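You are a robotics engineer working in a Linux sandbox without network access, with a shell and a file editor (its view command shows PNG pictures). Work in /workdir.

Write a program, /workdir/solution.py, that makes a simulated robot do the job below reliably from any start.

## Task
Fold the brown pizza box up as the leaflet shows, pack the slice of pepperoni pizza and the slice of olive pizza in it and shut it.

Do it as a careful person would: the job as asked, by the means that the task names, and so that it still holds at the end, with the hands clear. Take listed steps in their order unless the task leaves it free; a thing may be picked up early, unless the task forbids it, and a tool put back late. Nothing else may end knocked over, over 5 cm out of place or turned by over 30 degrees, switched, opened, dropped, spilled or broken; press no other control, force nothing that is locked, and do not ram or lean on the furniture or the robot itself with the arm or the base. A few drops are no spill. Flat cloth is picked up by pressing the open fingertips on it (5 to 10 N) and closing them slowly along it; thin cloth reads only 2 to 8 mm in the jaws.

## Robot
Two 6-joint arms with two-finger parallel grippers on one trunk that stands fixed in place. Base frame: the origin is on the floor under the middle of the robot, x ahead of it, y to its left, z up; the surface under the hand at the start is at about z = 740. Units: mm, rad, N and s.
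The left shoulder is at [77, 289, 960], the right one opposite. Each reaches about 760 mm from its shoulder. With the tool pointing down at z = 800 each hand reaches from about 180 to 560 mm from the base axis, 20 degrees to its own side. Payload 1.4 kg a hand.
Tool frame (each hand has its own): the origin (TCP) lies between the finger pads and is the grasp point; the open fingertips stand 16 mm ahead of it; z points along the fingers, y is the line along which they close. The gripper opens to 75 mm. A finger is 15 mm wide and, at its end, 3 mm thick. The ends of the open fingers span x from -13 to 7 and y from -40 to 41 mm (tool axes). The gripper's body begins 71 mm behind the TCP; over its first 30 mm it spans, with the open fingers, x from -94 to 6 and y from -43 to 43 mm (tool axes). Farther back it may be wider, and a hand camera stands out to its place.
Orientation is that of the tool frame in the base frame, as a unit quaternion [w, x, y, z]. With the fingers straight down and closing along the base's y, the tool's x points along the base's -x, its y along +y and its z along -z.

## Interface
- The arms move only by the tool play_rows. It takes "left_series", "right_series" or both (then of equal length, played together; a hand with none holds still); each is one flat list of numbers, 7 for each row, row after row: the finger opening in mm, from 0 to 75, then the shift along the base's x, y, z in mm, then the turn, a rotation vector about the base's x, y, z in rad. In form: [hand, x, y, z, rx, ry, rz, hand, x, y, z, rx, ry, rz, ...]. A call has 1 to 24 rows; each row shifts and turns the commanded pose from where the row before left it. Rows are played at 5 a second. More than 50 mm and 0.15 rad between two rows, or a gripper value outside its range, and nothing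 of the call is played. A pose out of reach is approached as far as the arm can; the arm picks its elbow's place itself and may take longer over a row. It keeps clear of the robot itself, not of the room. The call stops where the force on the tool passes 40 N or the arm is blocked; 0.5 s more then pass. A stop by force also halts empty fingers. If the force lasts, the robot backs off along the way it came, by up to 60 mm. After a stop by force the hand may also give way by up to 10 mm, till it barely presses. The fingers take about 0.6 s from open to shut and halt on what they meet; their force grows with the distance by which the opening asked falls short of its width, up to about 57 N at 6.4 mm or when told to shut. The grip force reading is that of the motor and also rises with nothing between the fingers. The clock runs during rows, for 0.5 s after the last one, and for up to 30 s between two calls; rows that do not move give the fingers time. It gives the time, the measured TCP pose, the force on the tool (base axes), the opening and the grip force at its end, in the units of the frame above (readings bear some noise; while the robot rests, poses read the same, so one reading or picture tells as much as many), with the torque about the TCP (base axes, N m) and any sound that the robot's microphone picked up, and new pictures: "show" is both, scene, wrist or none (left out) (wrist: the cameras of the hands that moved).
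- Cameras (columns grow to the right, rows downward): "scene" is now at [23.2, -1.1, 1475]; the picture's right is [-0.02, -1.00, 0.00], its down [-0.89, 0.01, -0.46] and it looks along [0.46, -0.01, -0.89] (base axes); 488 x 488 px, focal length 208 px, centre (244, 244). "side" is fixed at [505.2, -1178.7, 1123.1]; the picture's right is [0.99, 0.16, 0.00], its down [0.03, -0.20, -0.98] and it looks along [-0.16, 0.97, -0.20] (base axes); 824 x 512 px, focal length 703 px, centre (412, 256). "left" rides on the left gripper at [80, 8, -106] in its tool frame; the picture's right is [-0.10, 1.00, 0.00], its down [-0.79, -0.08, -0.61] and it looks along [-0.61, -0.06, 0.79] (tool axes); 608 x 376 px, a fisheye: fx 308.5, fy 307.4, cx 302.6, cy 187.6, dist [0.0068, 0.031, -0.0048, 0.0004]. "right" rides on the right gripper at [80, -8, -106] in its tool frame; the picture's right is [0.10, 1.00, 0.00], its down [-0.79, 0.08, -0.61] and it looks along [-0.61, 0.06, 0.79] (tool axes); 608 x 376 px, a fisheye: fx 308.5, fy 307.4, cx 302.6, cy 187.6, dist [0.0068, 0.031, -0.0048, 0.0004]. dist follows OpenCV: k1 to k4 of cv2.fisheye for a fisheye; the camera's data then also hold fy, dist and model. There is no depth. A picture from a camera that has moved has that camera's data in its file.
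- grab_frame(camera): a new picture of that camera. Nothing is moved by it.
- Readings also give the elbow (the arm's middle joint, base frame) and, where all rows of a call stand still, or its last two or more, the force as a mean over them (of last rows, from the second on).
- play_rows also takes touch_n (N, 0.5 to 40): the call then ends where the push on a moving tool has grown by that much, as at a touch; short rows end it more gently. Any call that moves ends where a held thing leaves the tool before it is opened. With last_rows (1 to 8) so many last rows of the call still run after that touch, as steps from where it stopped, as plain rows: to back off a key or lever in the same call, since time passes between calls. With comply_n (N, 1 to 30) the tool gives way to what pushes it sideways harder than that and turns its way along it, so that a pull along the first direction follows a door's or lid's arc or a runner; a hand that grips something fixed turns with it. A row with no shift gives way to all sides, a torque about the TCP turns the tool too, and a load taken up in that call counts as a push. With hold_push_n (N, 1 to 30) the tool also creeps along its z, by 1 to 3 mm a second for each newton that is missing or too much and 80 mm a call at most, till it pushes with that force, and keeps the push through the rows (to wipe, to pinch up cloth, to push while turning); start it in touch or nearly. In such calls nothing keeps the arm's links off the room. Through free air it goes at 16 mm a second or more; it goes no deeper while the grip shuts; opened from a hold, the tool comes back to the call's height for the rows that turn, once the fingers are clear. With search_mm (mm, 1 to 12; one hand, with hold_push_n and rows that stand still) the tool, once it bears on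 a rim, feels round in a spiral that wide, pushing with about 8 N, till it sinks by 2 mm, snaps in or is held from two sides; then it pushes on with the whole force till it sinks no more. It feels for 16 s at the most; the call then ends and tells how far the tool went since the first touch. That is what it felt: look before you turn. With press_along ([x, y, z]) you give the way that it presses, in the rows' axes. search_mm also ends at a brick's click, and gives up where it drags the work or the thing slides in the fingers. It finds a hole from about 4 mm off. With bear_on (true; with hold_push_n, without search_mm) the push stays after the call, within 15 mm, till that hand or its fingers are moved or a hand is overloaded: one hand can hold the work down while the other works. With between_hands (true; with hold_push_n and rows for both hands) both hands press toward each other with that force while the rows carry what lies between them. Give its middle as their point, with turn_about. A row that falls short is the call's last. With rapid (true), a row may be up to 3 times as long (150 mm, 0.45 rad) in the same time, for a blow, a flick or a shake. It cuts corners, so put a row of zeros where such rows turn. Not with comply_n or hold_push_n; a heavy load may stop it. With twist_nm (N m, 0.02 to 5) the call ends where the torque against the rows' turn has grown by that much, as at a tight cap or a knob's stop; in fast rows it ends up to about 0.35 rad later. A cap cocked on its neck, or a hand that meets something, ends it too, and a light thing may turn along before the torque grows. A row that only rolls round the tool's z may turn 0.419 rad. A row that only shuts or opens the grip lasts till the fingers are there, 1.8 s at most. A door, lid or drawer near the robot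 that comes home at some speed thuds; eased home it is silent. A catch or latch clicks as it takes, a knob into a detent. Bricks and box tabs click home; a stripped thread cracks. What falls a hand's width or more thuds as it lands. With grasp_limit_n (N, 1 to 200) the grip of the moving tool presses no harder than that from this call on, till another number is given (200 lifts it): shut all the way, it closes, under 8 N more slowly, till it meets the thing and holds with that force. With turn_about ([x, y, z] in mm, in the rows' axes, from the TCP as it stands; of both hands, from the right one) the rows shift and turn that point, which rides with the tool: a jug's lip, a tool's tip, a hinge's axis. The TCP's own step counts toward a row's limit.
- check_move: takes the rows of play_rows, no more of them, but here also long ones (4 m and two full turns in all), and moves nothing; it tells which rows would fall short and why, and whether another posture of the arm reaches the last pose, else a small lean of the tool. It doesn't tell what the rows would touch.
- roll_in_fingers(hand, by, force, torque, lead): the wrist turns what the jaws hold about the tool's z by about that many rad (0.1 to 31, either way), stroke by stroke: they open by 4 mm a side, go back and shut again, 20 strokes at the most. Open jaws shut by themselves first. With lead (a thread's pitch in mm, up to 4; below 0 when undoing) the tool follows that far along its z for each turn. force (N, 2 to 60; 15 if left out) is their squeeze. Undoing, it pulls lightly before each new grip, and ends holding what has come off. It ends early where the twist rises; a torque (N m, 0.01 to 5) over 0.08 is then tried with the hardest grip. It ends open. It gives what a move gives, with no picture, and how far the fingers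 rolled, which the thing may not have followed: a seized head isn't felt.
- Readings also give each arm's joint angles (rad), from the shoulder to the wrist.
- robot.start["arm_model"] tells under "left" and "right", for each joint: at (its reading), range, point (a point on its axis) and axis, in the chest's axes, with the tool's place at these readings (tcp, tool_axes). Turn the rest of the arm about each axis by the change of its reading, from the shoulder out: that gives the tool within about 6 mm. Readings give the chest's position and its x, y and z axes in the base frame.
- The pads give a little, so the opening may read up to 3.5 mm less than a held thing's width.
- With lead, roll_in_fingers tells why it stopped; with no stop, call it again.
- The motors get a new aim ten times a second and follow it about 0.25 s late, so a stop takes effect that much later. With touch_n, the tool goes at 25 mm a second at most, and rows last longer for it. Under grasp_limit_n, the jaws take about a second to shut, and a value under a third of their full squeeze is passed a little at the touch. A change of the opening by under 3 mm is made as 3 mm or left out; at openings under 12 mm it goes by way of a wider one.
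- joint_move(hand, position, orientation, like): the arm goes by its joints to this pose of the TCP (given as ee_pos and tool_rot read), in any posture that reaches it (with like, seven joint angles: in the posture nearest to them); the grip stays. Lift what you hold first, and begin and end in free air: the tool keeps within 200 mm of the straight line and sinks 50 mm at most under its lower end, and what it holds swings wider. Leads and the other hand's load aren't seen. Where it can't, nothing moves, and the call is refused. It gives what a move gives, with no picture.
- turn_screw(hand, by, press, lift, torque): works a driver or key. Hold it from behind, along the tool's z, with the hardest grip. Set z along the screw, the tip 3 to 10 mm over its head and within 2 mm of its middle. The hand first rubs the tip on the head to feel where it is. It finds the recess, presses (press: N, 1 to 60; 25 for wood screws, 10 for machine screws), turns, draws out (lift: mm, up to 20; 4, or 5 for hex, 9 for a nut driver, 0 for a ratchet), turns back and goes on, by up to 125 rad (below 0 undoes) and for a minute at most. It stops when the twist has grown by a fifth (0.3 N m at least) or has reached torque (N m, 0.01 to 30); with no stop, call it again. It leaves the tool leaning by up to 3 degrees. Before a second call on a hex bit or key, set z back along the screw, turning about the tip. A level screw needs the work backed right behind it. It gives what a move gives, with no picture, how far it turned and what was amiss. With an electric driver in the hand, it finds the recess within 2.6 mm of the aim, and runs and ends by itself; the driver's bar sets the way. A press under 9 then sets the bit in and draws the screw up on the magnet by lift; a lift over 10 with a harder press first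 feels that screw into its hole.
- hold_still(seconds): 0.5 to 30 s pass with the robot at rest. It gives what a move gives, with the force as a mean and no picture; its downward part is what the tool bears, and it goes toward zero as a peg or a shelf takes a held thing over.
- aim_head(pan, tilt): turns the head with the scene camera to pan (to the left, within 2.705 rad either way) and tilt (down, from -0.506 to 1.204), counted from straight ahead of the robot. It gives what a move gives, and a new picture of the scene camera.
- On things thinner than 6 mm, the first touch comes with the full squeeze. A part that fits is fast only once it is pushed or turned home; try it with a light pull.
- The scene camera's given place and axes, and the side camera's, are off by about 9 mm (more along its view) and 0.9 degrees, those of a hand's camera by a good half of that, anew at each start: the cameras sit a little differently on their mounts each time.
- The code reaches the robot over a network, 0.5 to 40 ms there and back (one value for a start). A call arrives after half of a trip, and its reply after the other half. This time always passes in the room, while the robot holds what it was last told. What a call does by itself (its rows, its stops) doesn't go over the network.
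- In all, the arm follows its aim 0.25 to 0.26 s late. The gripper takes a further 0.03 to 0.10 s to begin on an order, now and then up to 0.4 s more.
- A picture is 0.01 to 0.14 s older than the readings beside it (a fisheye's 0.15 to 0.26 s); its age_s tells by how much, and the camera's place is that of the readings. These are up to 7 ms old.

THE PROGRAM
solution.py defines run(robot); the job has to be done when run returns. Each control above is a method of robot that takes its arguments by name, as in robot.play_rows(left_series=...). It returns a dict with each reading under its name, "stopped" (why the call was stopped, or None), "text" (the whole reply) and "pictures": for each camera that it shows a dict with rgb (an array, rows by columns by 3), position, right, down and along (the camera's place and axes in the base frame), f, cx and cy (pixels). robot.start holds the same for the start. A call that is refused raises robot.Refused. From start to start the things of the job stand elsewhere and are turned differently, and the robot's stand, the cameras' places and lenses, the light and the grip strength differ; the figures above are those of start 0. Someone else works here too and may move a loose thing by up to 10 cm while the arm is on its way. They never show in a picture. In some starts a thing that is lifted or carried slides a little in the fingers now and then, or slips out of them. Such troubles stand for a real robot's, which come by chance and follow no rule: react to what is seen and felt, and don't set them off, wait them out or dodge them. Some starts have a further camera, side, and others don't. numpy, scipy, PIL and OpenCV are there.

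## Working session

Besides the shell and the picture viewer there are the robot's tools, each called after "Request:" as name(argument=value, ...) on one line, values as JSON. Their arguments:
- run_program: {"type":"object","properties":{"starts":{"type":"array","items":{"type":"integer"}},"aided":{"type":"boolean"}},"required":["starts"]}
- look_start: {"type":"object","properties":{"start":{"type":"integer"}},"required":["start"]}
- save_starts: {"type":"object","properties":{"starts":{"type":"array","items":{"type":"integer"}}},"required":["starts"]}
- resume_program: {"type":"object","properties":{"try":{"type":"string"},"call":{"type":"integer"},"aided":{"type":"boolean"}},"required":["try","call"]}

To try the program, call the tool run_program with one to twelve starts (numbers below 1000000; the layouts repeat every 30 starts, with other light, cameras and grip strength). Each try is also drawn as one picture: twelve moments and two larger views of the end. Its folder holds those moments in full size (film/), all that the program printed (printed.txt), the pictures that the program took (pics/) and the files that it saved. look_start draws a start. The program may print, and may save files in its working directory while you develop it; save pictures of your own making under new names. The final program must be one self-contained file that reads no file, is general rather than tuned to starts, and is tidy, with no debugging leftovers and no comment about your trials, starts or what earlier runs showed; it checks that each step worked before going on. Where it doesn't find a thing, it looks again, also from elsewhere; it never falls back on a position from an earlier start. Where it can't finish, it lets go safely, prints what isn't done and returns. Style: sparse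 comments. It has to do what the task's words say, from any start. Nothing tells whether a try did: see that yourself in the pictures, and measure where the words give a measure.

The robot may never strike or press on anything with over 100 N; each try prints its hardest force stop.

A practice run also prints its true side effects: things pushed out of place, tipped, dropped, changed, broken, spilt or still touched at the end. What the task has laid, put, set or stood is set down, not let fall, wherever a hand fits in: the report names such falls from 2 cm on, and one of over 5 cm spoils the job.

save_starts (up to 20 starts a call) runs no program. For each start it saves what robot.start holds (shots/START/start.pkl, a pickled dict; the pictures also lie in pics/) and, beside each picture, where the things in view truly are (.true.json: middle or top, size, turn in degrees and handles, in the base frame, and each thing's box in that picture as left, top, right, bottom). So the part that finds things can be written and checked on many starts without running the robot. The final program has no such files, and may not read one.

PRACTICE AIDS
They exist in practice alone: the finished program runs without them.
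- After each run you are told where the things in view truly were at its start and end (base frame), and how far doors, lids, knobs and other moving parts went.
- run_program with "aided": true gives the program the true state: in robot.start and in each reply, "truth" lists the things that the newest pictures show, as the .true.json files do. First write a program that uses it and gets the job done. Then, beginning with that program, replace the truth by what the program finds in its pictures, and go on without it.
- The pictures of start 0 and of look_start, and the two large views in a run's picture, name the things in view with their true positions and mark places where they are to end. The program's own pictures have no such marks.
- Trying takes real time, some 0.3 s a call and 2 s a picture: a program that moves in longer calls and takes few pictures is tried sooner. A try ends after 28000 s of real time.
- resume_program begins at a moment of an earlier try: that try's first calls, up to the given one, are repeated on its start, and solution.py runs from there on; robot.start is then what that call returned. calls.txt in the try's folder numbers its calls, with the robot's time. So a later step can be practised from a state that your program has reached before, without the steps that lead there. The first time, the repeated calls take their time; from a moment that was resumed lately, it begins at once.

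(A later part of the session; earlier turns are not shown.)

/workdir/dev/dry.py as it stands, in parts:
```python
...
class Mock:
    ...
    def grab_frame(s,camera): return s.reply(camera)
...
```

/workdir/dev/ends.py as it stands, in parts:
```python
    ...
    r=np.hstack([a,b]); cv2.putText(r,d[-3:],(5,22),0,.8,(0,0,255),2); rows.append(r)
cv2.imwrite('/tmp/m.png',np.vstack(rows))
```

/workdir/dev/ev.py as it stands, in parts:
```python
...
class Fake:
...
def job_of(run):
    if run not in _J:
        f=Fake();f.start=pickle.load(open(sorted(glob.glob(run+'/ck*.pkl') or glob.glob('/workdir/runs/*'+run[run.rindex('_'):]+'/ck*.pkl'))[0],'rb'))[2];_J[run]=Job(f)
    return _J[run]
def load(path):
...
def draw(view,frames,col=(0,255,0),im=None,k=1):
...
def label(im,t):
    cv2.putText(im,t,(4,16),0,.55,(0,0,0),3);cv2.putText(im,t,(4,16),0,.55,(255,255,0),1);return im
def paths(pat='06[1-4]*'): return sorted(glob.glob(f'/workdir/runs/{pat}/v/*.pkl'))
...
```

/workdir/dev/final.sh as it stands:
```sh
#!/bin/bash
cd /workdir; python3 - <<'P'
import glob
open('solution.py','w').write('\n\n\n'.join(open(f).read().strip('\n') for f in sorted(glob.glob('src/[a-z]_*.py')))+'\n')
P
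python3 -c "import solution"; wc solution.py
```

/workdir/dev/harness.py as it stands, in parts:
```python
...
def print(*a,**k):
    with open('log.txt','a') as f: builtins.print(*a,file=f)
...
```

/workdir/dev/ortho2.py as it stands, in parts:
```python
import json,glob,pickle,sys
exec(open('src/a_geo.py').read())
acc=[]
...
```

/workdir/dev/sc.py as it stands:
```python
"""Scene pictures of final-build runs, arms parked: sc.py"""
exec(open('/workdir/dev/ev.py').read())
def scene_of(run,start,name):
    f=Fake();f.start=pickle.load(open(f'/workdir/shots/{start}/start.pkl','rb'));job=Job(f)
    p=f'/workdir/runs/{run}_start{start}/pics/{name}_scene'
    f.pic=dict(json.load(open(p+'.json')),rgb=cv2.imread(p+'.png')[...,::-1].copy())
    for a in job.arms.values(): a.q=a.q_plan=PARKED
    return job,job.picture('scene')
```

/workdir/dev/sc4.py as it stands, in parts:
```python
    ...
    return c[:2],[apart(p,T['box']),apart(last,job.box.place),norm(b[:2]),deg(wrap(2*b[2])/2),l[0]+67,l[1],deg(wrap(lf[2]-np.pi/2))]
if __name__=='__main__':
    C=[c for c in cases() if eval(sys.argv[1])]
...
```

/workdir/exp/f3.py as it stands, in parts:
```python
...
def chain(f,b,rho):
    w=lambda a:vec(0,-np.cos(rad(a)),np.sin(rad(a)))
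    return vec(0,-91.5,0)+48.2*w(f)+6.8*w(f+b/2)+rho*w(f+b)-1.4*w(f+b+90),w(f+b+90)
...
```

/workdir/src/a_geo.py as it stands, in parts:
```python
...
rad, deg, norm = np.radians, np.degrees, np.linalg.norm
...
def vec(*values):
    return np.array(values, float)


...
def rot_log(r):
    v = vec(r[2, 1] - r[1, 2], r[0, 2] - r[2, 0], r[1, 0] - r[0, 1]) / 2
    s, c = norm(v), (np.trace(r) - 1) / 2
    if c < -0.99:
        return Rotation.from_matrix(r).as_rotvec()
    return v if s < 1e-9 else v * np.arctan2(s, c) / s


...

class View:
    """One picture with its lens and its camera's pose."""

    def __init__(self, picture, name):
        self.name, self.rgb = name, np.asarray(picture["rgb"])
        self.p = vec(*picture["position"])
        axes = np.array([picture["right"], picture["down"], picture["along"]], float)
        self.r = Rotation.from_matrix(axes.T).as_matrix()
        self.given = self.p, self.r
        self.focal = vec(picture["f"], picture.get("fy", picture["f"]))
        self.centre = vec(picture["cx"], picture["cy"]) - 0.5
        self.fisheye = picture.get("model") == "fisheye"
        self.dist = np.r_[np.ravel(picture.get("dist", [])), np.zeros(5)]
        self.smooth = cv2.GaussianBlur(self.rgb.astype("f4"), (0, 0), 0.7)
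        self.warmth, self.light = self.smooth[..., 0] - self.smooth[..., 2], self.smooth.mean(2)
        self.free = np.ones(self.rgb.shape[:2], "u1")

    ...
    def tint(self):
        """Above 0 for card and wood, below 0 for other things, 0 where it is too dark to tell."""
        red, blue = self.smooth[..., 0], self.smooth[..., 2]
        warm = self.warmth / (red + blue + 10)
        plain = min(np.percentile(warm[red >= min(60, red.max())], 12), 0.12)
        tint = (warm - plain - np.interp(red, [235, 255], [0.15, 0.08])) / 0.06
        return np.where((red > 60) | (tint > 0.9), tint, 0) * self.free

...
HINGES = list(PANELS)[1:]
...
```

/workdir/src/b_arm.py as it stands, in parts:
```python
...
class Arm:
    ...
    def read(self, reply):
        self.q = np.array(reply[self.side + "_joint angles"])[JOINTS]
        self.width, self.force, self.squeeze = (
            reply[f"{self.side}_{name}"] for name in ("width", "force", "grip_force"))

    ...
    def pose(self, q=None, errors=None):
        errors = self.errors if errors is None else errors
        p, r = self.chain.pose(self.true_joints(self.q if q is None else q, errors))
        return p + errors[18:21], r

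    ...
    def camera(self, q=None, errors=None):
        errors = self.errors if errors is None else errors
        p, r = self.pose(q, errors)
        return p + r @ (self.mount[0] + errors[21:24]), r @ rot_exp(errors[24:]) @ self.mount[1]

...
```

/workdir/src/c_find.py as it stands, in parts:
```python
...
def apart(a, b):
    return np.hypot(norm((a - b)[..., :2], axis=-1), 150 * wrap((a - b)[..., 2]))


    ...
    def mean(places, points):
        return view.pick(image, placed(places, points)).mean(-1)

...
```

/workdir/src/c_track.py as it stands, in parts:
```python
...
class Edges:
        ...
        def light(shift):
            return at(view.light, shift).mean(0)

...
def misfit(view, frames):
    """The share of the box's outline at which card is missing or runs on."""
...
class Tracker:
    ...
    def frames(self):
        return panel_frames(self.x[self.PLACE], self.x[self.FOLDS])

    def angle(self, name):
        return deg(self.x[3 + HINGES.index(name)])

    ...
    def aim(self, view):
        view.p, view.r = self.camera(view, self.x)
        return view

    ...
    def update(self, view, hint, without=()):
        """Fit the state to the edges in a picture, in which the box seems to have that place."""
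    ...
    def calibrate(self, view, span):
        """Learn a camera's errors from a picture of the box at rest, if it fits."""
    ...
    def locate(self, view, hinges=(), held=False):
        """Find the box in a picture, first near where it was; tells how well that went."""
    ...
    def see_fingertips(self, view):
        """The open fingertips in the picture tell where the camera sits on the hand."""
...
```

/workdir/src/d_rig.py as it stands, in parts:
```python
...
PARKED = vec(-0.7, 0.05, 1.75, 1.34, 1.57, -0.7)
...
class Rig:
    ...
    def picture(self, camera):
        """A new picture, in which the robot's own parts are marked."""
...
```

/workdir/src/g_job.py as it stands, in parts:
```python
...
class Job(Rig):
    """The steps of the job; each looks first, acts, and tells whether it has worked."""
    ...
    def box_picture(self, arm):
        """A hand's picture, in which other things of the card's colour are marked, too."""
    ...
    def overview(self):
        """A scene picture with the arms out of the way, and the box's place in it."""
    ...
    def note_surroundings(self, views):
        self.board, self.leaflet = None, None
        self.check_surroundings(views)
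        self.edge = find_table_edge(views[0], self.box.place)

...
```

```bash
cd /workdir; cat > dev/rs.py <<'E'
"""Replay the survey of a final-build run from its pictures (joints by IK from the camera pose)."""
exec(open('/workdir/dev/sc.py').read())
from scipy.optimize import least_squares
def joints(arm,pic):
    v=View(pic,arm.side);lo,hi=np.array(arm.chain.limits).T if np.shape(arm.chain.limits)[1]==2 else arm.chain.limits
    def f(q):
        p,r=arm.camera(q,0*arm.errors);return np.r_[p-v.p,200*rot_log(r@v.r.T)]
    rng=np.random.default_rng(0);best=None
    for k in range(30):
        s=least_squares(f,rng.uniform(lo,hi)*.5+(lo+hi)/4,bounds=(lo-1e-3,hi+1e-3),max_nfev=60)
        if best is None or s.cost<best.cost: best=s
        if best.cost<1: break
    return best.x
def pics(run,start):
    out=[]
    for p in sorted(glob.glob(f'/workdir/runs/{run}_start{start}/pics/*.png')):
        n,c=p.split('/')[-1][:-4].split('_')
        if int(n): out.append((p[:-4],c))
    return out
def pic(p): return dict(json.load(open(p+'.json')),rgb=cv2.imread(p+'.png')[...,::-1].copy())
E
grep -n "class Chain" -A40 src/b_arm.py | grep -n "self\.[a-z_, ]* =" ; grep -n "def camera" -A12 src/b_arm.py; grep -n "warmth\|\.tint\|\.brown\|redness\|\.solid\|\.smooth\|\.rgb" src/*.py | grep -v "^src/a_geo"
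python3 - <<'E'
exec(open('/workdir/dev/sc.py').read())
ims=[]
for n in ('006_left','011_left','015_left','018_left','022_left','029_left','045_right'):
    p='/workdir/runs/142_start353/pics/'+n
    v=View(dict(json.load(open(p+'.json')),rgb=cv2.imread(p+'.png')[...,::-1].copy()),n[4:])
    t=v.tint;m=t>1
    print(n,'card',np.median(v.smooth[m],0).round(),'warm/light',np.percentile((v.warmth/v.light)[m],[5,50,95]).round(2),'tint',np.median(t[m]).round(1),'rest',np.median(v.smooth[t<-1],0).round())
E
```

```text
49:    def camera(self, q=None, errors=None):
50-        errors = self.errors if errors is None else errors
51-        p, r = self.pose(q, errors)
52-        return p + r @ (self.mount[0] + errors[21:24]), r @ rot_exp(errors[24:]) @ self.mount[1]
53-
54-    def solve(self, p, r):
55-        """Joint readings for stacked true poses, and the room (rad) to the nearest limit."""
56-        e, chain = self.errors, self.chain
57-        q, spare = chain.solve(p - e[18:21], r)
58-        q = (q - self.true_joints(np.zeros(6), e)) / (1 + e[6:12])
59-        room = np.minimum(q - chain.low, chain.high - q) - JOINT_MARGIN
60-        return q, np.minimum(room.min(-1), (spare - 6) / 100)
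61-
src/c_find.py:67:        place, mark = best_place(contrast(view, view.brown, inner, outer), seeds, vec(12, 12, 0.07))
src/c_find.py:73:    brown = view.brown.copy()
src/c_find.py:90:    whites = [np.where(view.free & (view.brown < 0), np.log(view.smooth.min(2) + 10), np.nan)
src/c_find.py:126:    light, middle = np.log(view.smooth[..., 2] + 20), vec(*place[:2], TABLE)
src/c_find.py:127:    plain = cv2.erode(view.free * (view.brown < 0.9), np.ones((5, 5), "u1"))
src/c_find.py:174:        return contrast(view, 2.4 * view.redness, spots[beyond < 0], spots[beyond > 3])
src/c_find.py:191:        red = view.pick(view.redness, placed(seeds, TOPPINGS + Z * (floor + SLICE_TOP))).sum(1)
src/c_track.py:109:        def warmth(shift):
src/c_track.py:110:            return at(view.warmth, shift).mean(0)
src/c_track.py:117:                marks[own] = (warmth(-1) - warmth(1)) / (light(-3) + 20) * (light(4 + wide) > 55)
src/c_track.py:128:            marks[own] = change / (middle + 20) * (warmth(wide / 3 - 1) > 0.25 * middle)
src/c_track.py:152:    return support @ lengths + view.solid[silhouette(view, frames) > 0].sum() / 6
src/c_track.py:159:    inner = view.tint[inner > cv2.erode(inner, None)]
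src/c_track.py:160:    outer = view.tint[cv2.dilate(outer, None) > outer]
src/c_track.py:175:    fit = contrast(view, view.brown, spots - out * widths, spots + out * widths)
src/c_track.py:390:        value = gaussian_filter(view.rgb.max(2).astype("f4"), 0.6)
src/g_job.py:573:            view.paint(view.redness, p + PANELS[name][3] @ r.T, 0)
src/g_job.py:575:            view.paint(view.redness, placed(place, 1.1 * SLICE_RIM + (floor + SLICE_TOP) * Z), 0)
006_left card [149. 157. 133.] warm/light [0.  0.1 0.2] tint 2.1 rest [126. 165. 196.]
011_left card [164. 174. 149.] warm/light [0.  0.1 0.2] tint 1.6 rest [142. 185. 216.]
015_left card [158. 167. 142.] warm/light [0.1 0.1 0.2] tint 1.8 rest [153. 197. 228.]
018_left card [172. 185. 160.] warm/light [0.  0.1 0.1] tint 1.6 rest [148. 192. 224.]
022_left card [156. 166. 142.] warm/light [0.  0.1 0.2] tint 1.6 rest [151. 194. 226.]
029_left card [122. 124. 101.] warm/light [0.1 0.2 0.2] tint 1.6 rest [182. 227. 254.]
045_right card [138. 117.  87.] warm/light [0.3 0.4 0.5] tint 2.1 rest [176. 188. 201.]
```

```bash
cd /workdir; sed -i 's/;lo,hi=np.array.*$/;lo,hi=arm.chain.low,arm.chain.high/' dev/rs.py; cat >> dev/rs.py <<'E'
_Q={}
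def replay(run,start,cast=None,shot=None):
    P=pics(run,start);f=Fake();f.start=pickle.load(open(f'/workdir/shots/{shot or start}/start.pkl','rb'));job=Job(f)
    def get(p,c):
        f.pic=pic(p)
        if cast is not None: f.pic['rgb']=np.clip(f.pic['rgb']*np.array(cast),0,255).astype('u1')
        for a in job.arms.values(): a.q=a.q_plan=PARKED;a.width=75
        if c!='scene':
            a=job.arms[c]
            if p not in _Q: _Q[p]=joints(a,f.pic)
            a.q=a.q_plan=_Q[p]
    job.park=lambda a:None;job.still_picture=lambda a:job.picture(a.side)
    get(*P[0]);scene,first=job.overview();job.box.x[:3]=first;job.box.update(scene,first);job.note_surroundings([scene])
    out=[];q0=job.box.quality;Q=[]
    job.box.quality=lambda v,g:(Q.append((q0(v,g),g.mean(),misfit(v,job.box.frames()))),Q[-1][0])[1]
    for p,c in P[1:]:
        if c=='scene': break
        get(p,c);v=job.box_picture(job.arms[c]);t=job.box.see_fingertips(v);Q.clear()
        job.box.calibrate(v,48 if any(o[0]==c for o in out) else 98);out.append((c,t,*np.round(max(Q),2)))
    return job,out
E
cat > /tmp/t1.py <<'E'
exec(open('/workdir/dev/rs.py').read())
job,out=replay(142,353)
for o in out: print(*o)
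print(job.box.place)
E
python3 /tmp/t1.py &
cat > /tmp/t2.py <<'E'
exec(open('/workdir/dev/rs.py').read())
R=[]
for d in sorted(sum([glob.glob(f'/workdir/runs/{r}_start*') for r in (124,127,129,135,140,141,142)],[])):
    run,start=re.findall(r'(\d+)_start(\d+)',d)[0];P=pics(run,start)[:13]
    for cam in ('scene','left','right'):
        S=[]
        for p,c in P:
            if c!=cam: continue
            v=View(pic(p),c);red,blue=v.smooth[...,0],v.smooth[...,2];warm=v.warmth/(red+blue+10)
            plain=np.percentile(warm[red>=60],12);m=v.tint>1
            S.append([plain,np.median((v.warmth/v.light)[m]),np.median(v.tint[m]),np.median(v.light[m])])
            if len(S)>2: break
        if S: R.append((int(start),cam,*np.median(S,0)))
pickle.dump(R,open('/tmp/casts.pkl','wb'))
A=np.array([r[2:] for r in R]);np.set_printoptions(precision=3)
print(len(A));print(np.percentile(A,[0,1,5,25,50,75,95,99,100],axis=0).T)
for r in sorted(R,key=lambda r:r[3])[:14]: print(r[:2],np.array(r[2:]))
for r in sorted(R,key=lambda r:r[3])[-4:]: print(r[:2],np.array(r[2:]))
E
python3 /tmp/t2.py; wait
```

```text
left True 0.39 0.42 0.01
left True 0.34 0.38 0.02
left False 0.28 0.34 0.02
left True 0.41 0.47 0.02
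left False 0.39 0.43 0.02
left True 0.33 0.37 0.02
right False 0.91 0.96 0.02
right True 0.89 0.97 0.03
right True 0.82 0.9 0.03
right True 0.86 0.93 0.02
right True 0.83 0.88 0.02
right True 0.89 0.95 0.02
[299.6 160.2  -0.1]
234
[[ -0.208  -0.1    -0.078  -0.047  -0.026  -0.003   0.019   0.031   0.082]
 [  0.099   0.387   0.433   0.496   0.545   0.6     0.65    0.698   0.725]
 [  1.527   1.718   1.838   2.127   2.361   2.548   2.769   2.942   3.055]
 [ 89.437  91.343  99.826 116.034 129.702 140.58  154.594 172.654 199.401]]
(353, 'left') [ -0.208   0.099   1.797 155.405]
(337, 'left') [ -0.13    0.292   2.059 144.639]
(353, 'right') [ -0.071   0.382   1.978 129.096]
(294, 'left') [ -0.067   0.397   1.76  147.274]
(353, 'scene') [ -0.089   0.399   2.236 137.962]
(315, 'left') [ -0.077   0.405   2.109 139.401]
(296, 'left') [ -0.082   0.409   2.192 129.301]
(350, 'scene') [ -0.093   0.419   2.468 127.066]
(335, 'right') [ -0.067   0.421   2.019 140.817]
(332, 'left') [ -0.032   0.425   1.527 149.856]
(337, 'scene') [ -0.073   0.431   2.232 153.281]
(348, 'right') [ -0.075   0.432   2.248 130.151]
(330, 'scene') [ -0.07    0.433   2.215 157.697]
(266, 'scene') [ -0.103   0.434   2.745 111.6  ]
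(333, 'right') [ 0.017  0.687  2.731 97.061]
(290, 'scene') [  0.027   0.704   2.633 115.791]
(269, 'right') [  0.082   0.721   1.932 135.988]
(351, 'right') [  0.063   0.725   2.32  126.006]
```

```bash
cd /workdir; sed -n 1,30p src/d_rig.py | grep -n "def __init__" -A12; grep -n "View(" src/*.py dev/harness.py
cat > /tmp/t3.py <<'E'
exec(open('/workdir/dev/rs.py').read())
R=[]
def plain(rgb):
    red,_,blue=cv2.blur(rgb,(5,5)).astype('f4').transpose(2,0,1)
    return np.percentile(np.log((red+5)/(blue+5))[red>=60],12)
for d in sorted(sum([glob.glob(f'/workdir/runs/{r}_start*') for r in (124,127,129,135,140,141,142)],[])):
    run,start=re.findall(r'(\d+)_start(\d+)',d)[0];P=pics(run,start)[:13]
    for cam in ('scene','left','right'):
        S=[plain(pic(p)['rgb']) for p,c in P if c==cam][:4]
        if S: R.append((int(start),cam,plain(pic(d+'/pics/000_'+cam)['rgb']),S[0],np.median(S)))
np.set_printoptions(precision=3)
for cam in('scene','left','right'):
    A=np.array([r[2:] for r in R if r[1]==cam]);print(cam,len(A));print(np.percentile(A,[0,5,25,50,75,95,100],axis=0).T, np.percentile(A[:,:2]-A[:,2:],[0,5,50,95,100],axis=0).T)
E
python3 /tmp/t3.py
```

```text
src/b_arm.py:24:        view = View(start["pictures"][side], side)
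src/d_rig.py:206:        view = self.box.aim(View(self.robot.grab_frame(camera=camera)["pictures"][camera], camera))
scene 78
[[-0.205 -0.16  -0.112 -0.061 -0.009  0.021  0.058]
 [-0.206 -0.159 -0.111 -0.062 -0.012  0.02   0.061]
 [-0.206 -0.159 -0.111 -0.062 -0.012  0.02   0.061]] [[-0.013 -0.004  0.     0.009  0.017]
 [-0.001 -0.     0.     0.     0.   ]]
left 78
[[-0.437 -0.159 -0.09  -0.058 -0.023  0.034  0.06 ]
 [-0.451 -0.156 -0.091 -0.06  -0.02   0.045  0.062]
 [-0.424 -0.155 -0.085 -0.049 -0.015  0.041  0.065]] [[-0.031 -0.02  -0.006  0.003  0.011]
 [-0.04  -0.026 -0.003  0.005  0.036]]
right 78
[[-0.195 -0.138 -0.081 -0.035  0.     0.059  0.161]
 [-0.198 -0.146 -0.091 -0.044  0.     0.036  0.161]
 [-0.185 -0.136 -0.082 -0.043  0.009  0.046  0.164]] [[-0.022 -0.014  0.     0.046  0.078]
 [-0.044 -0.021 -0.005  0.001  0.044]]
```

```bash
cd /workdir; grep -n "class Rig" -A14 src/d_rig.py; sed -n 20,30p src/b_arm.py; python3 - <<'E'
p='src/a_geo.py';s=open(p).read()
s=s.replace('''class View:
    """One picture with its lens and its camera's pose."""

    def __init__(self, picture, name):
        self.name, self.rgb = name, np.asarray(picture["rgb"])
''','''def white_balance(rgb):
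    """Channel gains that take a strong blue or yellow cast out of a camera's pictures."""
    red, _, blue = cv2.split(cv2.blur(np.float32(rgb), (5, 5)))
    hue = np.percentile(np.log((red + 5) / (blue + 5))[red >= min(60, red.max())], 12)
    gains = np.exp((hue - np.clip(hue, -0.12, 0.05)) * vec(0, 0.5, 1))
    return gains / gains.min()


class View:
    """One picture with its lens and its camera's pose."""

    def __init__(self, picture, name, gains=1):
        self.name, self.rgb = name, np.float32(np.minimum(np.multiply(picture["rgb"], gains), 255))
''')
s=s.replace('cv2.GaussianBlur(self.rgb.astype("f4"), (0, 0), 0.7)','cv2.GaussianBlur(self.rgb, (0, 0), 0.7)')
open(p,'w').write(s)
p='src/c_track.py';s=open(p).read()
s=s.replace('gaussian_filter(view.rgb.max(2).astype("f4"), 0.6)','gaussian_filter(view.rgb.max(2), 0.6)')
open(p,'w').write(s)
p='src/d_rig.py';s=open(p).read()
s=s.replace('''        view = self.box.aim(View(self.robot.grab_frame(camera=camera)["pictures"][camera], camera))
''','''        picture = self.robot.grab_frame(camera=camera)["pictures"][camera]
        if camera not in self.gains:
            self.gains[camera] = white_balance(picture["rgb"])
        view = self.box.aim(View(picture, camera, self.gains[camera]))
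''')
open(p,'w').write(s)
E
ls -d runs/*/v | sed 's/runs.//;s/_.*//' | uniq -c | tail -8; nproc
```

```text
40:class Rig:
41-    """Both arms and the cameras."""
42-
43-    def __init__(self, robot):
44-        self.robot = robot
45-        self.left, self.right = Arm(robot.start, "left"), Arm(robot.start, "right")
46-        self.arms = {"left": self.left, "right": self.right}
47-        self.box = Tracker(self.arms)
48-        self.things, self.edge, self.clicks = [], (np.zeros(3), -X), 0
49-        self.random = np.random.default_rng(1)
50-
51-    def other(self, arm):
52-        return self.right if arm is self.left else self.left
53-
54-    def room(self, arm, q):
        self.told, self.adrift = self.chain.pose(self.q), False
        self.q_told, self.q_plan = self.q.copy(), self.q.copy()
        self.drift, self.trail, self.rows = np.zeros(6), np.zeros((2, 6)), []
        self.opening, self.push, self.aside, self.load = 75.0, np.zeros(6), np.zeros(3), None
        view = View(start["pictures"][side], side)
        w, x, y, z = start[side + "_tool_rot"]
        r = Rotation.from_quat([x, y, z, w]).as_matrix()
        self.mount = r.T @ (view.p - start[side + "_ee_pos"]) - TIP * Z, r.T @ view.r

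    def read(self, reply):
        self.q = np.array(reply[self.side + "_joint angles"])[JOINTS]
      1 123
      8 125
     12 126
      4 134
      8 136
      8 137
      8 138
      6 139
2
```

```bash
cd /workdir; sed -i 's/        self.random = np.random.default_rng(1)$/        self.random, self.gains = np.random.default_rng(1), {}/' src/d_rig.py; grep -n "self.gains" src/*.py
cat > dev/wb.py <<'E'
"""Recorded pictures under made-up colour casts, with and without white balance."""
exec(open('/workdir/dev/ev.py').read())
from multiprocessing import Pool
import time
imread=cv2.imread
CASTS={'none':(1,1,1),'cold':(.82,1,1.18),'warm':(1.18,1,.82)}
def one(path):
    out=[]
    for name,fix in (('none',0),('none',1),('cold',0),('cold',1),('warm',0),('warm',1)):
        k=np.array(CASTS[name][::-1]);cv2.imread=lambda p:np.clip(imread(p)*k,0,255).astype('u1')
        run=path[:path.index('/v/')];job=job_of(run)
        job.gains={c:white_balance(cv2.imread(f'{run}/pics/000_{c}.png')[...,::-1]) if fix else 1 for c in('scene','left','right')}
        job,v,rec=load(path)
        if rec['cam']=='scene' or rec['hinges'] is None: return None
        if name!='none' and not fix and hash(path)%3: out.append([np.nan]*3);continue
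        w=job.box.locate(v,rec['hinges'] or (),rec.get('held',False))
        if not out: ref=job.box.place,job.box.folds
        out.append([w,apart(ref[0],job.box.place),deg(np.abs(ref[1]-job.box.folds).max())])
    return out
if __name__=='__main__':
    P=paths('126*')+paths('134*');np.random.default_rng(0).shuffle(P);R=[];t=time.time()
    with Pool(2) as pool:
        for r in pool.imap_unordered(one,P):
            if r: R.append(r)
            if time.time()-t>float(sys.argv[1]): break
    R=np.array(R);print(R.shape);np.set_printoptions(precision=2)
    for i,n in enumerate(['none','none+wb','cold','cold+wb','warm','warm+wb']):
        print(n,'quality',np.nanpercentile(R[:,i,0],[0,5,25,50]),'place',np.nanpercentile(R[:,i,1],[50,95,100]),'fold',np.nanpercentile(R[:,i,2],[50,95,100]))
E
python3 /tmp/t1.py; python3 dev/wb.py 100
```

```text
src/d_rig.py:49:        self.random, self.gains = np.random.default_rng(1), {}
src/d_rig.py:207:        if camera not in self.gains:
src/d_rig.py:208:            self.gains[camera] = white_balance(picture["rgb"])
src/d_rig.py:209:        view = self.box.aim(View(picture, camera, self.gains[camera]))
left True 0.87 0.91 0.01
left True 0.81 0.87 0.02
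left False 0.89 0.96 0.02
left True 0.91 0.99 0.02
left False 0.92 0.97 0.02
left True 0.83 0.89 0.02
right False 0.91 0.96 0.02
right True 0.89 0.97 0.03
right True 0.81 0.9 0.03
right True 0.86 0.92 0.02
right True 0.85 0.91 0.02
right True 0.9 0.96 0.02
[297.6 159.1  -0.1]
(123, 6, 3)
none quality [0.4  0.5  0.62 0.71] place [0. 0. 0.] fold [0. 0. 0.]
none+wb quality [0.4  0.5  0.62 0.71] place [0.   0.08 0.23] fold [0.   0.2  1.29]
cold quality [0.28 0.31 0.43 0.54] place [0.43 2.67 4.65] fold [ 0.69  6.79 11.68]
cold+wb quality [0.39 0.53 0.64 0.73] place [0.09 0.56 1.13] fold [ 0.15  1.35 69.12]
warm quality [0.38 0.47 0.6  0.69] place [0.26 1.34 2.04] fold [0.36 1.9  8.68]
warm+wb quality [0.3  0.52 0.62 0.73] place [0.13 0.59 2.  ] fold [ 0.19  1.35 69.13]
```

```bash
cd /workdir; cat > /tmp/t4.py <<'E'
exec(open('/workdir/dev/wb.py').read().split("def one")[0])
def one(path):
    out=[];ims=[]
    for name,fix in (('none',0),('cold','min'),('cold','green'),('warm','min'),('warm','green')):
        k=np.array(CASTS[name][::-1]);cv2.imread=lambda p:np.clip(imread(p)*k,0,255).astype('u1')
        run=path[:path.index('/v/')];job=job_of(run)
        job.gains={c:white_balance(cv2.imread(f'{run}/pics/000_{c}.png')[...,::-1]) if fix else 1 for c in('scene','left','right')}
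        if fix=='green': job.gains={c:g/g[1] for c,g in job.gains.items()}
        job,v,rec=load(path)
        if rec['cam']=='scene' or rec['hinges'] is None: return None
        w=job.box.locate(v,rec['hinges'] or (),rec.get('held',False))
        if not out: ref=job.box.place,job.box.folds
        d=deg(np.abs(ref[1]-job.box.folds));out.append([w,apart(ref[0],job.box.place),d.max()])
        v.rgb=v.rgb.astype('u1');ims.append(label(draw(v,job.box.frames()),f'{name} {fix} {w:.2f}'))
        if d.max()>15: h=HINGES[d.argmax()];print(rec['id'],name,fix,h,deg(ref[1][d.argmax()]).round(),job.box.angle(h).round(),'true',rec['live'].get(h),rec['hinges'],flush=True)
    if np.array(out)[:,2].max()>15: cv2.imwrite('/tmp/m.png',np.hstack(ims[:3])[...,::-1])
    return out
if __name__=='__main__':
    P=paths('126*')+paths('134*');np.random.default_rng(0).shuffle(P);R=[];t=time.time()
    with Pool(2) as pool:
        for r in pool.imap_unordered(one,P):
            if r: R.append(r)
            if time.time()-t>170: break
    R=np.array(R);print(R.shape);np.set_printoptions(precision=2)
    for i,n in enumerate(['none','cold min','cold green','warm min','warm green']):
        print(n,'quality',np.nanpercentile(R[:,i,0],[0,5,25,50]),'place',np.nanpercentile(R[:,i,1],[50,95,100]),'fold',np.nanpercentile(R[:,i,2],[50,95,100]))
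E
python3 /tmp/t4.py
```

```text
126:286:544 cold min ('side', 1) 19.0 89.0 true 90.5 ()
126:286:544 warm min ('side', 1) 19.0 89.0 true 90.5 ()
126:286:544 warm green ('side', 1) 19.0 89.0 true 90.5 ()
126:276:708 cold min flap 59.0 41.0 true 58.9 ('lid', 'flap')
126:276:708 cold green flap 59.0 41.0 true 58.9 ('lid', 'flap')
(196, 5, 3)
none quality [0.4  0.52 0.63 0.71] place [0. 0. 0.] fold [0. 0. 0.]
cold min quality [0.39 0.54 0.64 0.73] place [0.1  0.61 2.86] fold [ 0.16  1.29 69.12]
cold green quality [0.4  0.51 0.62 0.72] place [0.1  0.53 2.8 ] fold [ 0.15  0.87 17.92]
warm min quality [0.3  0.53 0.63 0.73] place [0.13 0.66 2.72] fold [ 0.19  1.2  69.13]
warm green quality [0.37 0.52 0.61 0.72] place [0.13 0.61 2.76] fold [ 0.17  1.02 69.31]
```

View /tmp/m.png

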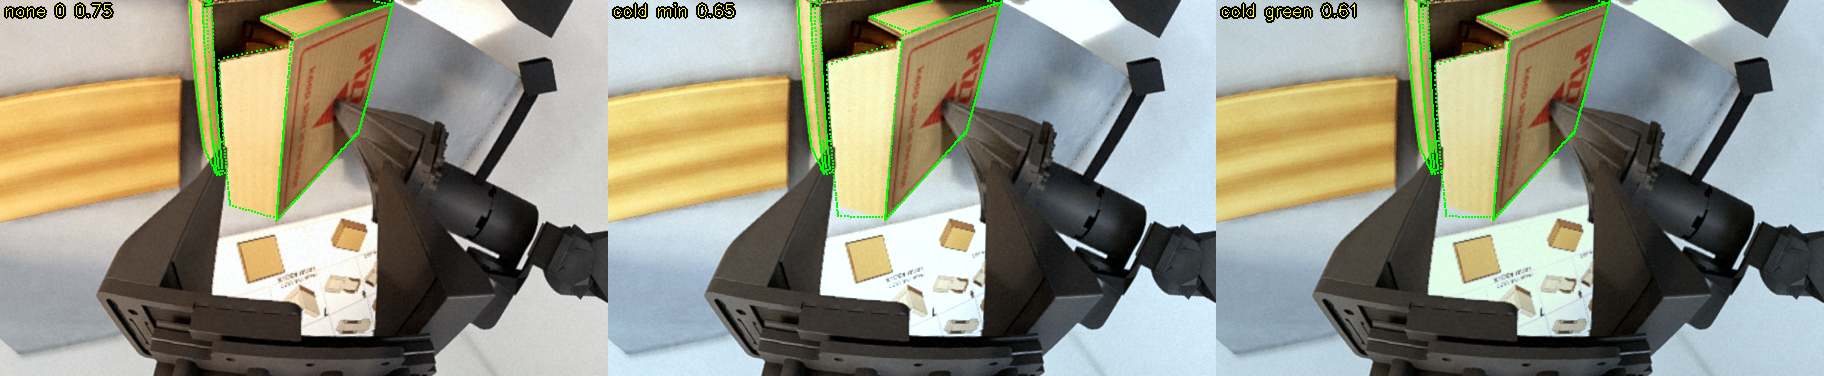

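```bash
cd /workdir; dev/final.sh; python3 dev/lint.py; diff old/final5.py solution.py; cp solution.py old/final6.py; cp -r src old/src_143
```

```text
  2909  15790 133116 solution.py
attrs never read []
{100: 0, 105: 0, 110: 0, 115: 0, 120: 0}
152a153,160
> def white_balance(rgb):
>     """Channel gains that take a strong blue or yellow cast out of a camera's pictures."""
>     red, _, blue = cv2.split(cv2.blur(np.float32(rgb), (5, 5)))
>     hue = np.percentile(np.log((red + 5) / (blue + 5))[red >= min(60, red.max())], 12)
>     gains = np.exp((hue - np.clip(hue, -0.12, 0.05)) * vec(0, 0.5, 1))
>     return gains / gains.min()
> 
> 
156,157c164,165
<     def __init__(self, picture, name):
<         self.name, self.rgb = name, np.asarray(picture["rgb"])
---
>     def __init__(self, picture, name, gains=1):
>         self.name, self.rgb = name, np.float32(np.minimum(np.multiply(picture["rgb"], gains), 255))
166c174
<         self.smooth = cv2.GaussianBlur(self.rgb.astype("f4"), (0, 0), 0.7)
---
>         self.smooth = cv2.GaussianBlur(self.rgb, (0, 0), 0.7)
1053c1061
<         value = gaussian_filter(view.rgb.max(2).astype("f4"), 0.6)
---
>         value = gaussian_filter(view.rgb.max(2), 0.6)
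1138c1146
<         self.random = np.random.default_rng(1)
---
>         self.random, self.gains = np.random.default_rng(1), {}
1295c1303,1306
<         view = self.box.aim(View(self.robot.grab_frame(camera=camera)["pictures"][camera], camera))
---
>         picture = self.robot.grab_frame(camera=camera)["pictures"][camera]
>         if camera not in self.gains:
>             self.gains[camera] = white_balance(picture["rgb"])
>         view = self.box.aim(View(picture, camera, self.gains[camera]))
```

Request:
run_program(starts=[353,354,355,356,357,358,359,360,361,362,363,364])

```text
start 353: the program ran to its end; ended at 1600 s after 736 calls; force stops 0; side effects: none; picture: runs/144_start353/film.png
truly, at the start (base frame, mm): brown pizza box middle [307.0, 163.0, 741.0], turned -5.0 degrees; slice of pepperoni pizza middle [392.0, -207.0, 761.0], turned -150.0 degrees; brown pizza box inside top [307.0, 165.0, 743.0], turned -5.0 degrees; slice of olive pizza middle [474.0, -137.0, 761.0], turned 32.0 degrees; brown pizza box back wall middle [316.0, 279.0, 741.0], turned to -0.0 degrees (shut 90.0, open 0.0); brown pizza box right side middle [417.0, 154.0, 741.0], turned to 0.0 degrees (shut 90.0, open 0.0); brown pizza box right back ear middle [426.0, 269.0, 741.0], turned to 0.0 degrees (shut 90.0, open 0.0); brown pizza box left side middle [196.0, 172.0, 741.0], turned to 0.0 degrees (shut 90.0, open 0.0); brown pizza box left back ear middle [206.0, 287.0, 741.0], turned to 0.0 degrees (shut 90.0, open 0.0); brown pizza box front wall middle [297.0, 48.0, 741.0], turned to -0.0 degrees (shut 90.0, open 0.0); brown pizza box lid middle [325.0, 389.0, 741.0], turned to 0.0 degrees (shut 90.0, open 0.0); brown pizza box right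 front ear middle [407.0, 37.0, 741.0], turned to -0.0 degrees (shut 90.0, open 0.0); brown pizza box right lid wing middle [426.0, 384.0, 741.0], turned to 0.0 degrees (shut 90.0, open 0.0); brown pizza box wall top middle [295.0, 21.0, 741.0], turned to -0.0 degrees (shut 90.0, open 0.0); brown pizza box left front ear middle [187.0, 55.0, 741.0], turned to -0.0 degrees (shut 90.0, open 0.0); brown pizza box left lid wing middle [225.0, 400.0, 741.0], turned to 0.0 degrees (shut 90.0, open 0.0)
truly, at the end (base frame, mm): brown pizza box middle [326.0, 136.0, 741.0], turned 2.0 degrees; slice of pepperoni pizza middle [304.0, 148.0, 752.0], turned 3.0 degrees; brown pizza box inside top [326.0, 138.0, 743.0], turned 2.0 degrees; slice of olive pizza middle [359.0, 131.0, 752.0], turned -177.0 degrees; brown pizza box left back ear middle [263.0, 222.0, 766.0], turned to 89.5 degrees (shut 90.0, open 0.0); brown pizza box back wall middle [322.0, 228.0, 766.0], turned to 87.5 degrees (shut 90.0, open 0.0); brown pizza box right back ear middle [382.0, 227.0, 766.0], turned to 89.4 degrees (shut 90.0, open 0.0); brown pizza box lid middle [326.0, 143.0, 786.0], turned to 94.7 degrees (shut 90.0, open 0.0); brown pizza box left lid wing middle [245.0, 137.0, 767.0], turned to 93.9 degrees (shut 90.0, open 0.0); brown pizza box left side middle [239.0, 132.0, 766.0], turned to 89.6 degrees (shut 90.0, open 0.0); wooden serving board middle [433.0, -172.0, 746.0], turned -50.0 degrees; brown pizza box right lid wing middle [408.0, 144.0, 767.0], turned to 90.1 degrees (shut 90.0, open 0.0); brown pizza box right side middle [412.0, 139.0, 766.0], turned to 89.6 degrees (shut 90.0, open 0.0)
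truly, parts that move: brown pizza box back wall turns from 90 (shut) to 0 (open) degrees: -0 at the start, -0.5 to 90.5 on the way, 87.5 at the end; brown pizza box right side turns from 90 (shut) to 0 (open) degrees: 0 at the start, 0 to 138.1 on the way, 89.6 at the end; brown pizza box right back ear turns from 90 (shut) to 0 (open) degrees: 0 at the start, -5.4 to 172 on the way, 89.4 at the end; brown pizza box left side turns from 90 (shut) to 0 (open) degrees: 0 at the start, 0 to 135.4 on the way, 89.6 at the end; brown pizza box left back ear turns from 90 (shut) to 0 (open) degrees: 0 at the start, -1.9 to 172 on the way, 89.5 at the end; brown pizza box front wall turns from 90 (shut) to 0 (open) degrees: -0 at the start, -0 to 90.9 on the way, 89.4 at the end; brown pizza box lid turns from 90 (shut) to 0 (open) degrees: 0 at the start, -5.4 to 94.7 on the way, 94.7 at the end; brown pizza box right front ear turns from 90 (shut) to 0 (open) degrees: -0 at the start, -5.4 to 172 on the way, 89.6 at the end
The box is folded, packed and shut.

start 354: the program ran to its end; ended at 1704 s after 764 calls; force stops 0; side effects: none; picture: runs/144_start354/film.png
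truly, at the start (base frame, mm): brown pizza box middle [340.0, 199.0, 741.0], turned 7.0 degrees; slice of pepperoni pizza middle [507.0, -149.0, 761.0], turned -82.0 degrees; brown pizza box inside top [339.0, 201.0, 743.0], turned 7.0 degrees; slice of olive pizza middle [472.0, -48.0, 761.0], turned 100.0 degrees; brown pizza box left side middle [230.0, 186.0, 741.0], turned to 0.0 degrees (shut 90.0, open 0.0); brown pizza box front wall middle [353.0, 85.0, 741.0], turned to -0.0 degrees (shut 90.0, open 0.0); brown pizza box left front ear middle [244.0, 70.0, 741.0], turned to -0.0 degrees (shut 90.0, open 0.0); brown pizza box wall top middle [357.0, 57.0, 741.0], turned to -0.0 degrees (shut 90.0, open 0.0); brown pizza box inner wall middle [360.0, 31.0, 741.0], turned to 0.0 degrees (shut 90.0, open 0.0); brown pizza box right side middle [449.0, 213.0, 741.0], turned to 0.0 degrees (shut 90.0, open 0.0); brown pizza box back wall middle [326.0, 314.0, 741.0], turned to -0.0 degrees (shut 90.0, open 0.0); brown pizza box left back ear middle [216.0, 301.0, 741.0], turned to 0.0 degrees (shut 90.0, open 0.0); brown pizza box right front ear middle [463.0, 96.0, 741.0], turned to -0.0 degrees (shut 90.0, open 0.0); brown pizza box right back ear middle [436.0, 327.0, 741.0], turned to 0.0 degrees (shut 90.0, open 0.0); brown pizza box lid middle [313.0, 424.0, 741.0], turned to 0.0 degrees (shut 90.0, open 0.0); brown pizza box left lid wing middle [212.0, 415.0, 741.0], turned to 0.0 degrees (shut 90.0, open 0.0)
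truly, at the end (base frame, mm): brown pizza box middle [365.0, 107.0, 741.0], turned 8.0 degrees; slice of pepperoni pizza middle [409.0, 118.0, 752.0], turned 36.0 degrees; brown pizza box inside top [365.0, 108.0, 743.0], turned 8.0 degrees; slice of olive pizza middle [372.0, 73.0, 752.0], turned 70.0 degrees; brown pizza box left back ear middle [295.0, 186.0, 766.0], turned to 89.4 degrees (shut 90.0, open 0.0); brown pizza box back wall middle [353.0, 198.0, 766.0], turned to 87.5 degrees (shut 90.0, open 0.0); brown pizza box right back ear middle [413.0, 202.0, 766.0], turned to 89.5 degrees (shut 90.0, open 0.0); brown pizza box lid middle [365.0, 114.0, 786.0], turned to 94.7 degrees (shut 90.0, open 0.0); brown pizza box left lid wing middle [285.0, 100.0, 767.0], turned to 93.0 degrees (shut 90.0, open 0.0); brown pizza box left side middle [280.0, 95.0, 766.0], turned to 89.6 degrees (shut 90.0, open 0.0)
truly, parts that move: brown pizza box left side turns from 90 (shut) to 0 (open) degrees: 0 at the start, 0 to 137.4 on the way, 89.6 at the end; brown pizza box front wall turns from 90 (shut) to 0 (open) degrees: -0 at the start, -0 to 90.8 on the way, 89.4 at the end; brown pizza box left front ear turns from 90 (shut) to 0 (open) degrees: -0 at the start, -5.4 to 172 on the way, 89.6 at the end; brown pizza box wall top turns from 90 (shut) to 0 (open) degrees: -0 at the start, -0.2 to 97.3 on the way, 89.8 at the end; brown pizza box inner wall turns from 90 (shut) to 0 (open) degrees: 0 at the start, 0 to 102.5 on the way, 89.3 at the end; brown pizza box right side turns from 90 (shut) to 0 (open) degrees: 0 at the start, 0 to 137 on the way, 89.6 at the end; brown pizza box back wall turns from 90 (shut) to 0 (open) degrees: -0 at the start, -0.8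 to 90.5 on the way, 87.5 at the end; brown pizza box left back ear turns from 90 (shut) to 0 (open) degrees: 0 at the start, -5.3 to 172 on the way, 89.4 at the end
Trouble: the slice hangs loose
The box is folded, packed and shut.

start 355: the program ran to its end; ended at 1557 s after 679 calls; force stops 0; side effects: none; picture: runs/144_start355/film.png
truly, at the start (base frame, mm): brown pizza box middle [401.0, 110.0, 741.0], turned -9.0 degrees; slice of pepperoni pizza middle [339.0, -191.0, 761.0], turned 108.0 degrees; brown pizza box inside top [401.0, 112.0, 743.0], turned -9.0 degrees; slice of olive pizza middle [390.0, -285.0, 761.0], turned -70.0 degrees; wooden serving board middle [365.0, -238.0, 746.0], turned -152.0 degrees; brown pizza box lid flap middle [455.0, 438.0, 741.0], turned to 0.0 degrees (shut 90.0, open 0.0); brown pizza box left lid wing middle [339.0, 353.0, 741.0], turned to 0.0 degrees (shut 90.0, open 0.0); brown pizza box inner wall middle [373.0, -58.0, 741.0], turned to 0.0 degrees (shut 90.0, open 0.0); brown pizza box wall top middle [377.0, -31.0, 741.0], turned to -0.0 degrees (shut 90.0, open 0.0); brown pizza box lid middle [438.0, 333.0, 741.0], turned to 0.0 degrees (shut 90.0, open 0.0); brown pizza box front wall middle [382.0, -4.0, 741.0], turned to -0.0 degrees (shut 90.0, open 0.0); brown pizza box right front ear middle [491.0, -24.0, 741.0], turned to -0.0 degrees (shut 90.0, open 0.0); brown pizza box left front ear middle [273.0, 12.0, 741.0], turned to -0.0 degrees (shut 90.0, open 0.0); brown pizza box left back ear middle [311.0, 242.0, 741.0], turned to 0.0 degrees (shut 90.0, open 0.0); brown pizza box right lid wing middle [538.0, 320.0, 741.0], turned to 0.0 degrees (shut 90.0, open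 0.0); brown pizza box back wall middle [420.0, 224.0, 741.0], turned to -0.0 degrees (shut 90.0, open 0.0)
truly, at the end (base frame, mm): brown pizza box middle [345.0, 94.0, 741.0], turned 4.0 degrees; slice of pepperoni pizza middle [338.0, 58.0, 752.0], turned 65.0 degrees; brown pizza box inside top [345.0, 95.0, 743.0], turned 4.0 degrees; slice of olive pizza middle [347.0, 129.0, 752.0], turned -115.0 degrees; wooden serving board middle [365.0, -238.0, 746.0], turned -152.0 degrees; brown pizza box left back ear middle [279.0, 177.0, 766.0], turned to 89.5 degrees (shut 90.0, open 0.0); brown pizza box back wall middle [338.0, 186.0, 766.0], turned to 87.5 degrees (shut 90.0, open 0.0); brown pizza box right back ear middle [398.0, 186.0, 765.0], turned to 89.4 degrees (shut 90.0, open 0.0); brown pizza box lid middle [345.0, 101.0, 786.0], turned to 94.7 degrees (shut 90.0, open 0.0); brown pizza box left lid wing middle [264.0, 92.0, 767.0], turned to 91.9 degrees (shut 90.0, open 0.0); brown pizza box left side middle [259.0, 87.0, 766.0], turned to 89.6 degrees (shut 90.0, open 0.0)
truly, parts that move: brown pizza box lid flap turns from 90 (shut) to 0 (open) degrees: 0 at the start, 0 to 104.4 on the way, 85 at the end; brown pizza box left lid wing turns from 90 (shut) to 0 (open) degrees: 0 at the start, 0 to 172 on the way, 91.9 at the end; brown pizza box inner wall turns from 90 (shut) to 0 (open) degrees: 0 at the start, 0 to 100.8 on the way, 89.6 at the end; brown pizza box wall top turns from 90 (shut) to 0 (open) degrees: -0 at the start, -0.3 to 98.5 on the way, 89.5 at the end; brown pizza box lid turns from 90 (shut) to 0 (open) degrees: 0 at the start, -6.3 to 94.7 on the way, 94.7 at the end; brown pizza box front wall turns from 90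 (shut) to 0 (open) degrees: -0 at the start, -0 to 90.9 on the way, 89.4 at the end; brown pizza box right front ear turns from 90 (shut) to 0 (open) degrees: -0 at the start, -4.8 to 165.4 on the way, 89.6 at the end; brown pizza box left front ear turns from 90 (shut) to 0 (open) degrees: -0 at the start, -7.1 to 171.3 on the way, 89.6 at the end
The box is folded, packed and shut.

start 356: the program ran to its end; ended at 1712 s after 780 calls; force stops 1, the hardest at 40 N; side effects: none; picture: runs/144_start356/film.png
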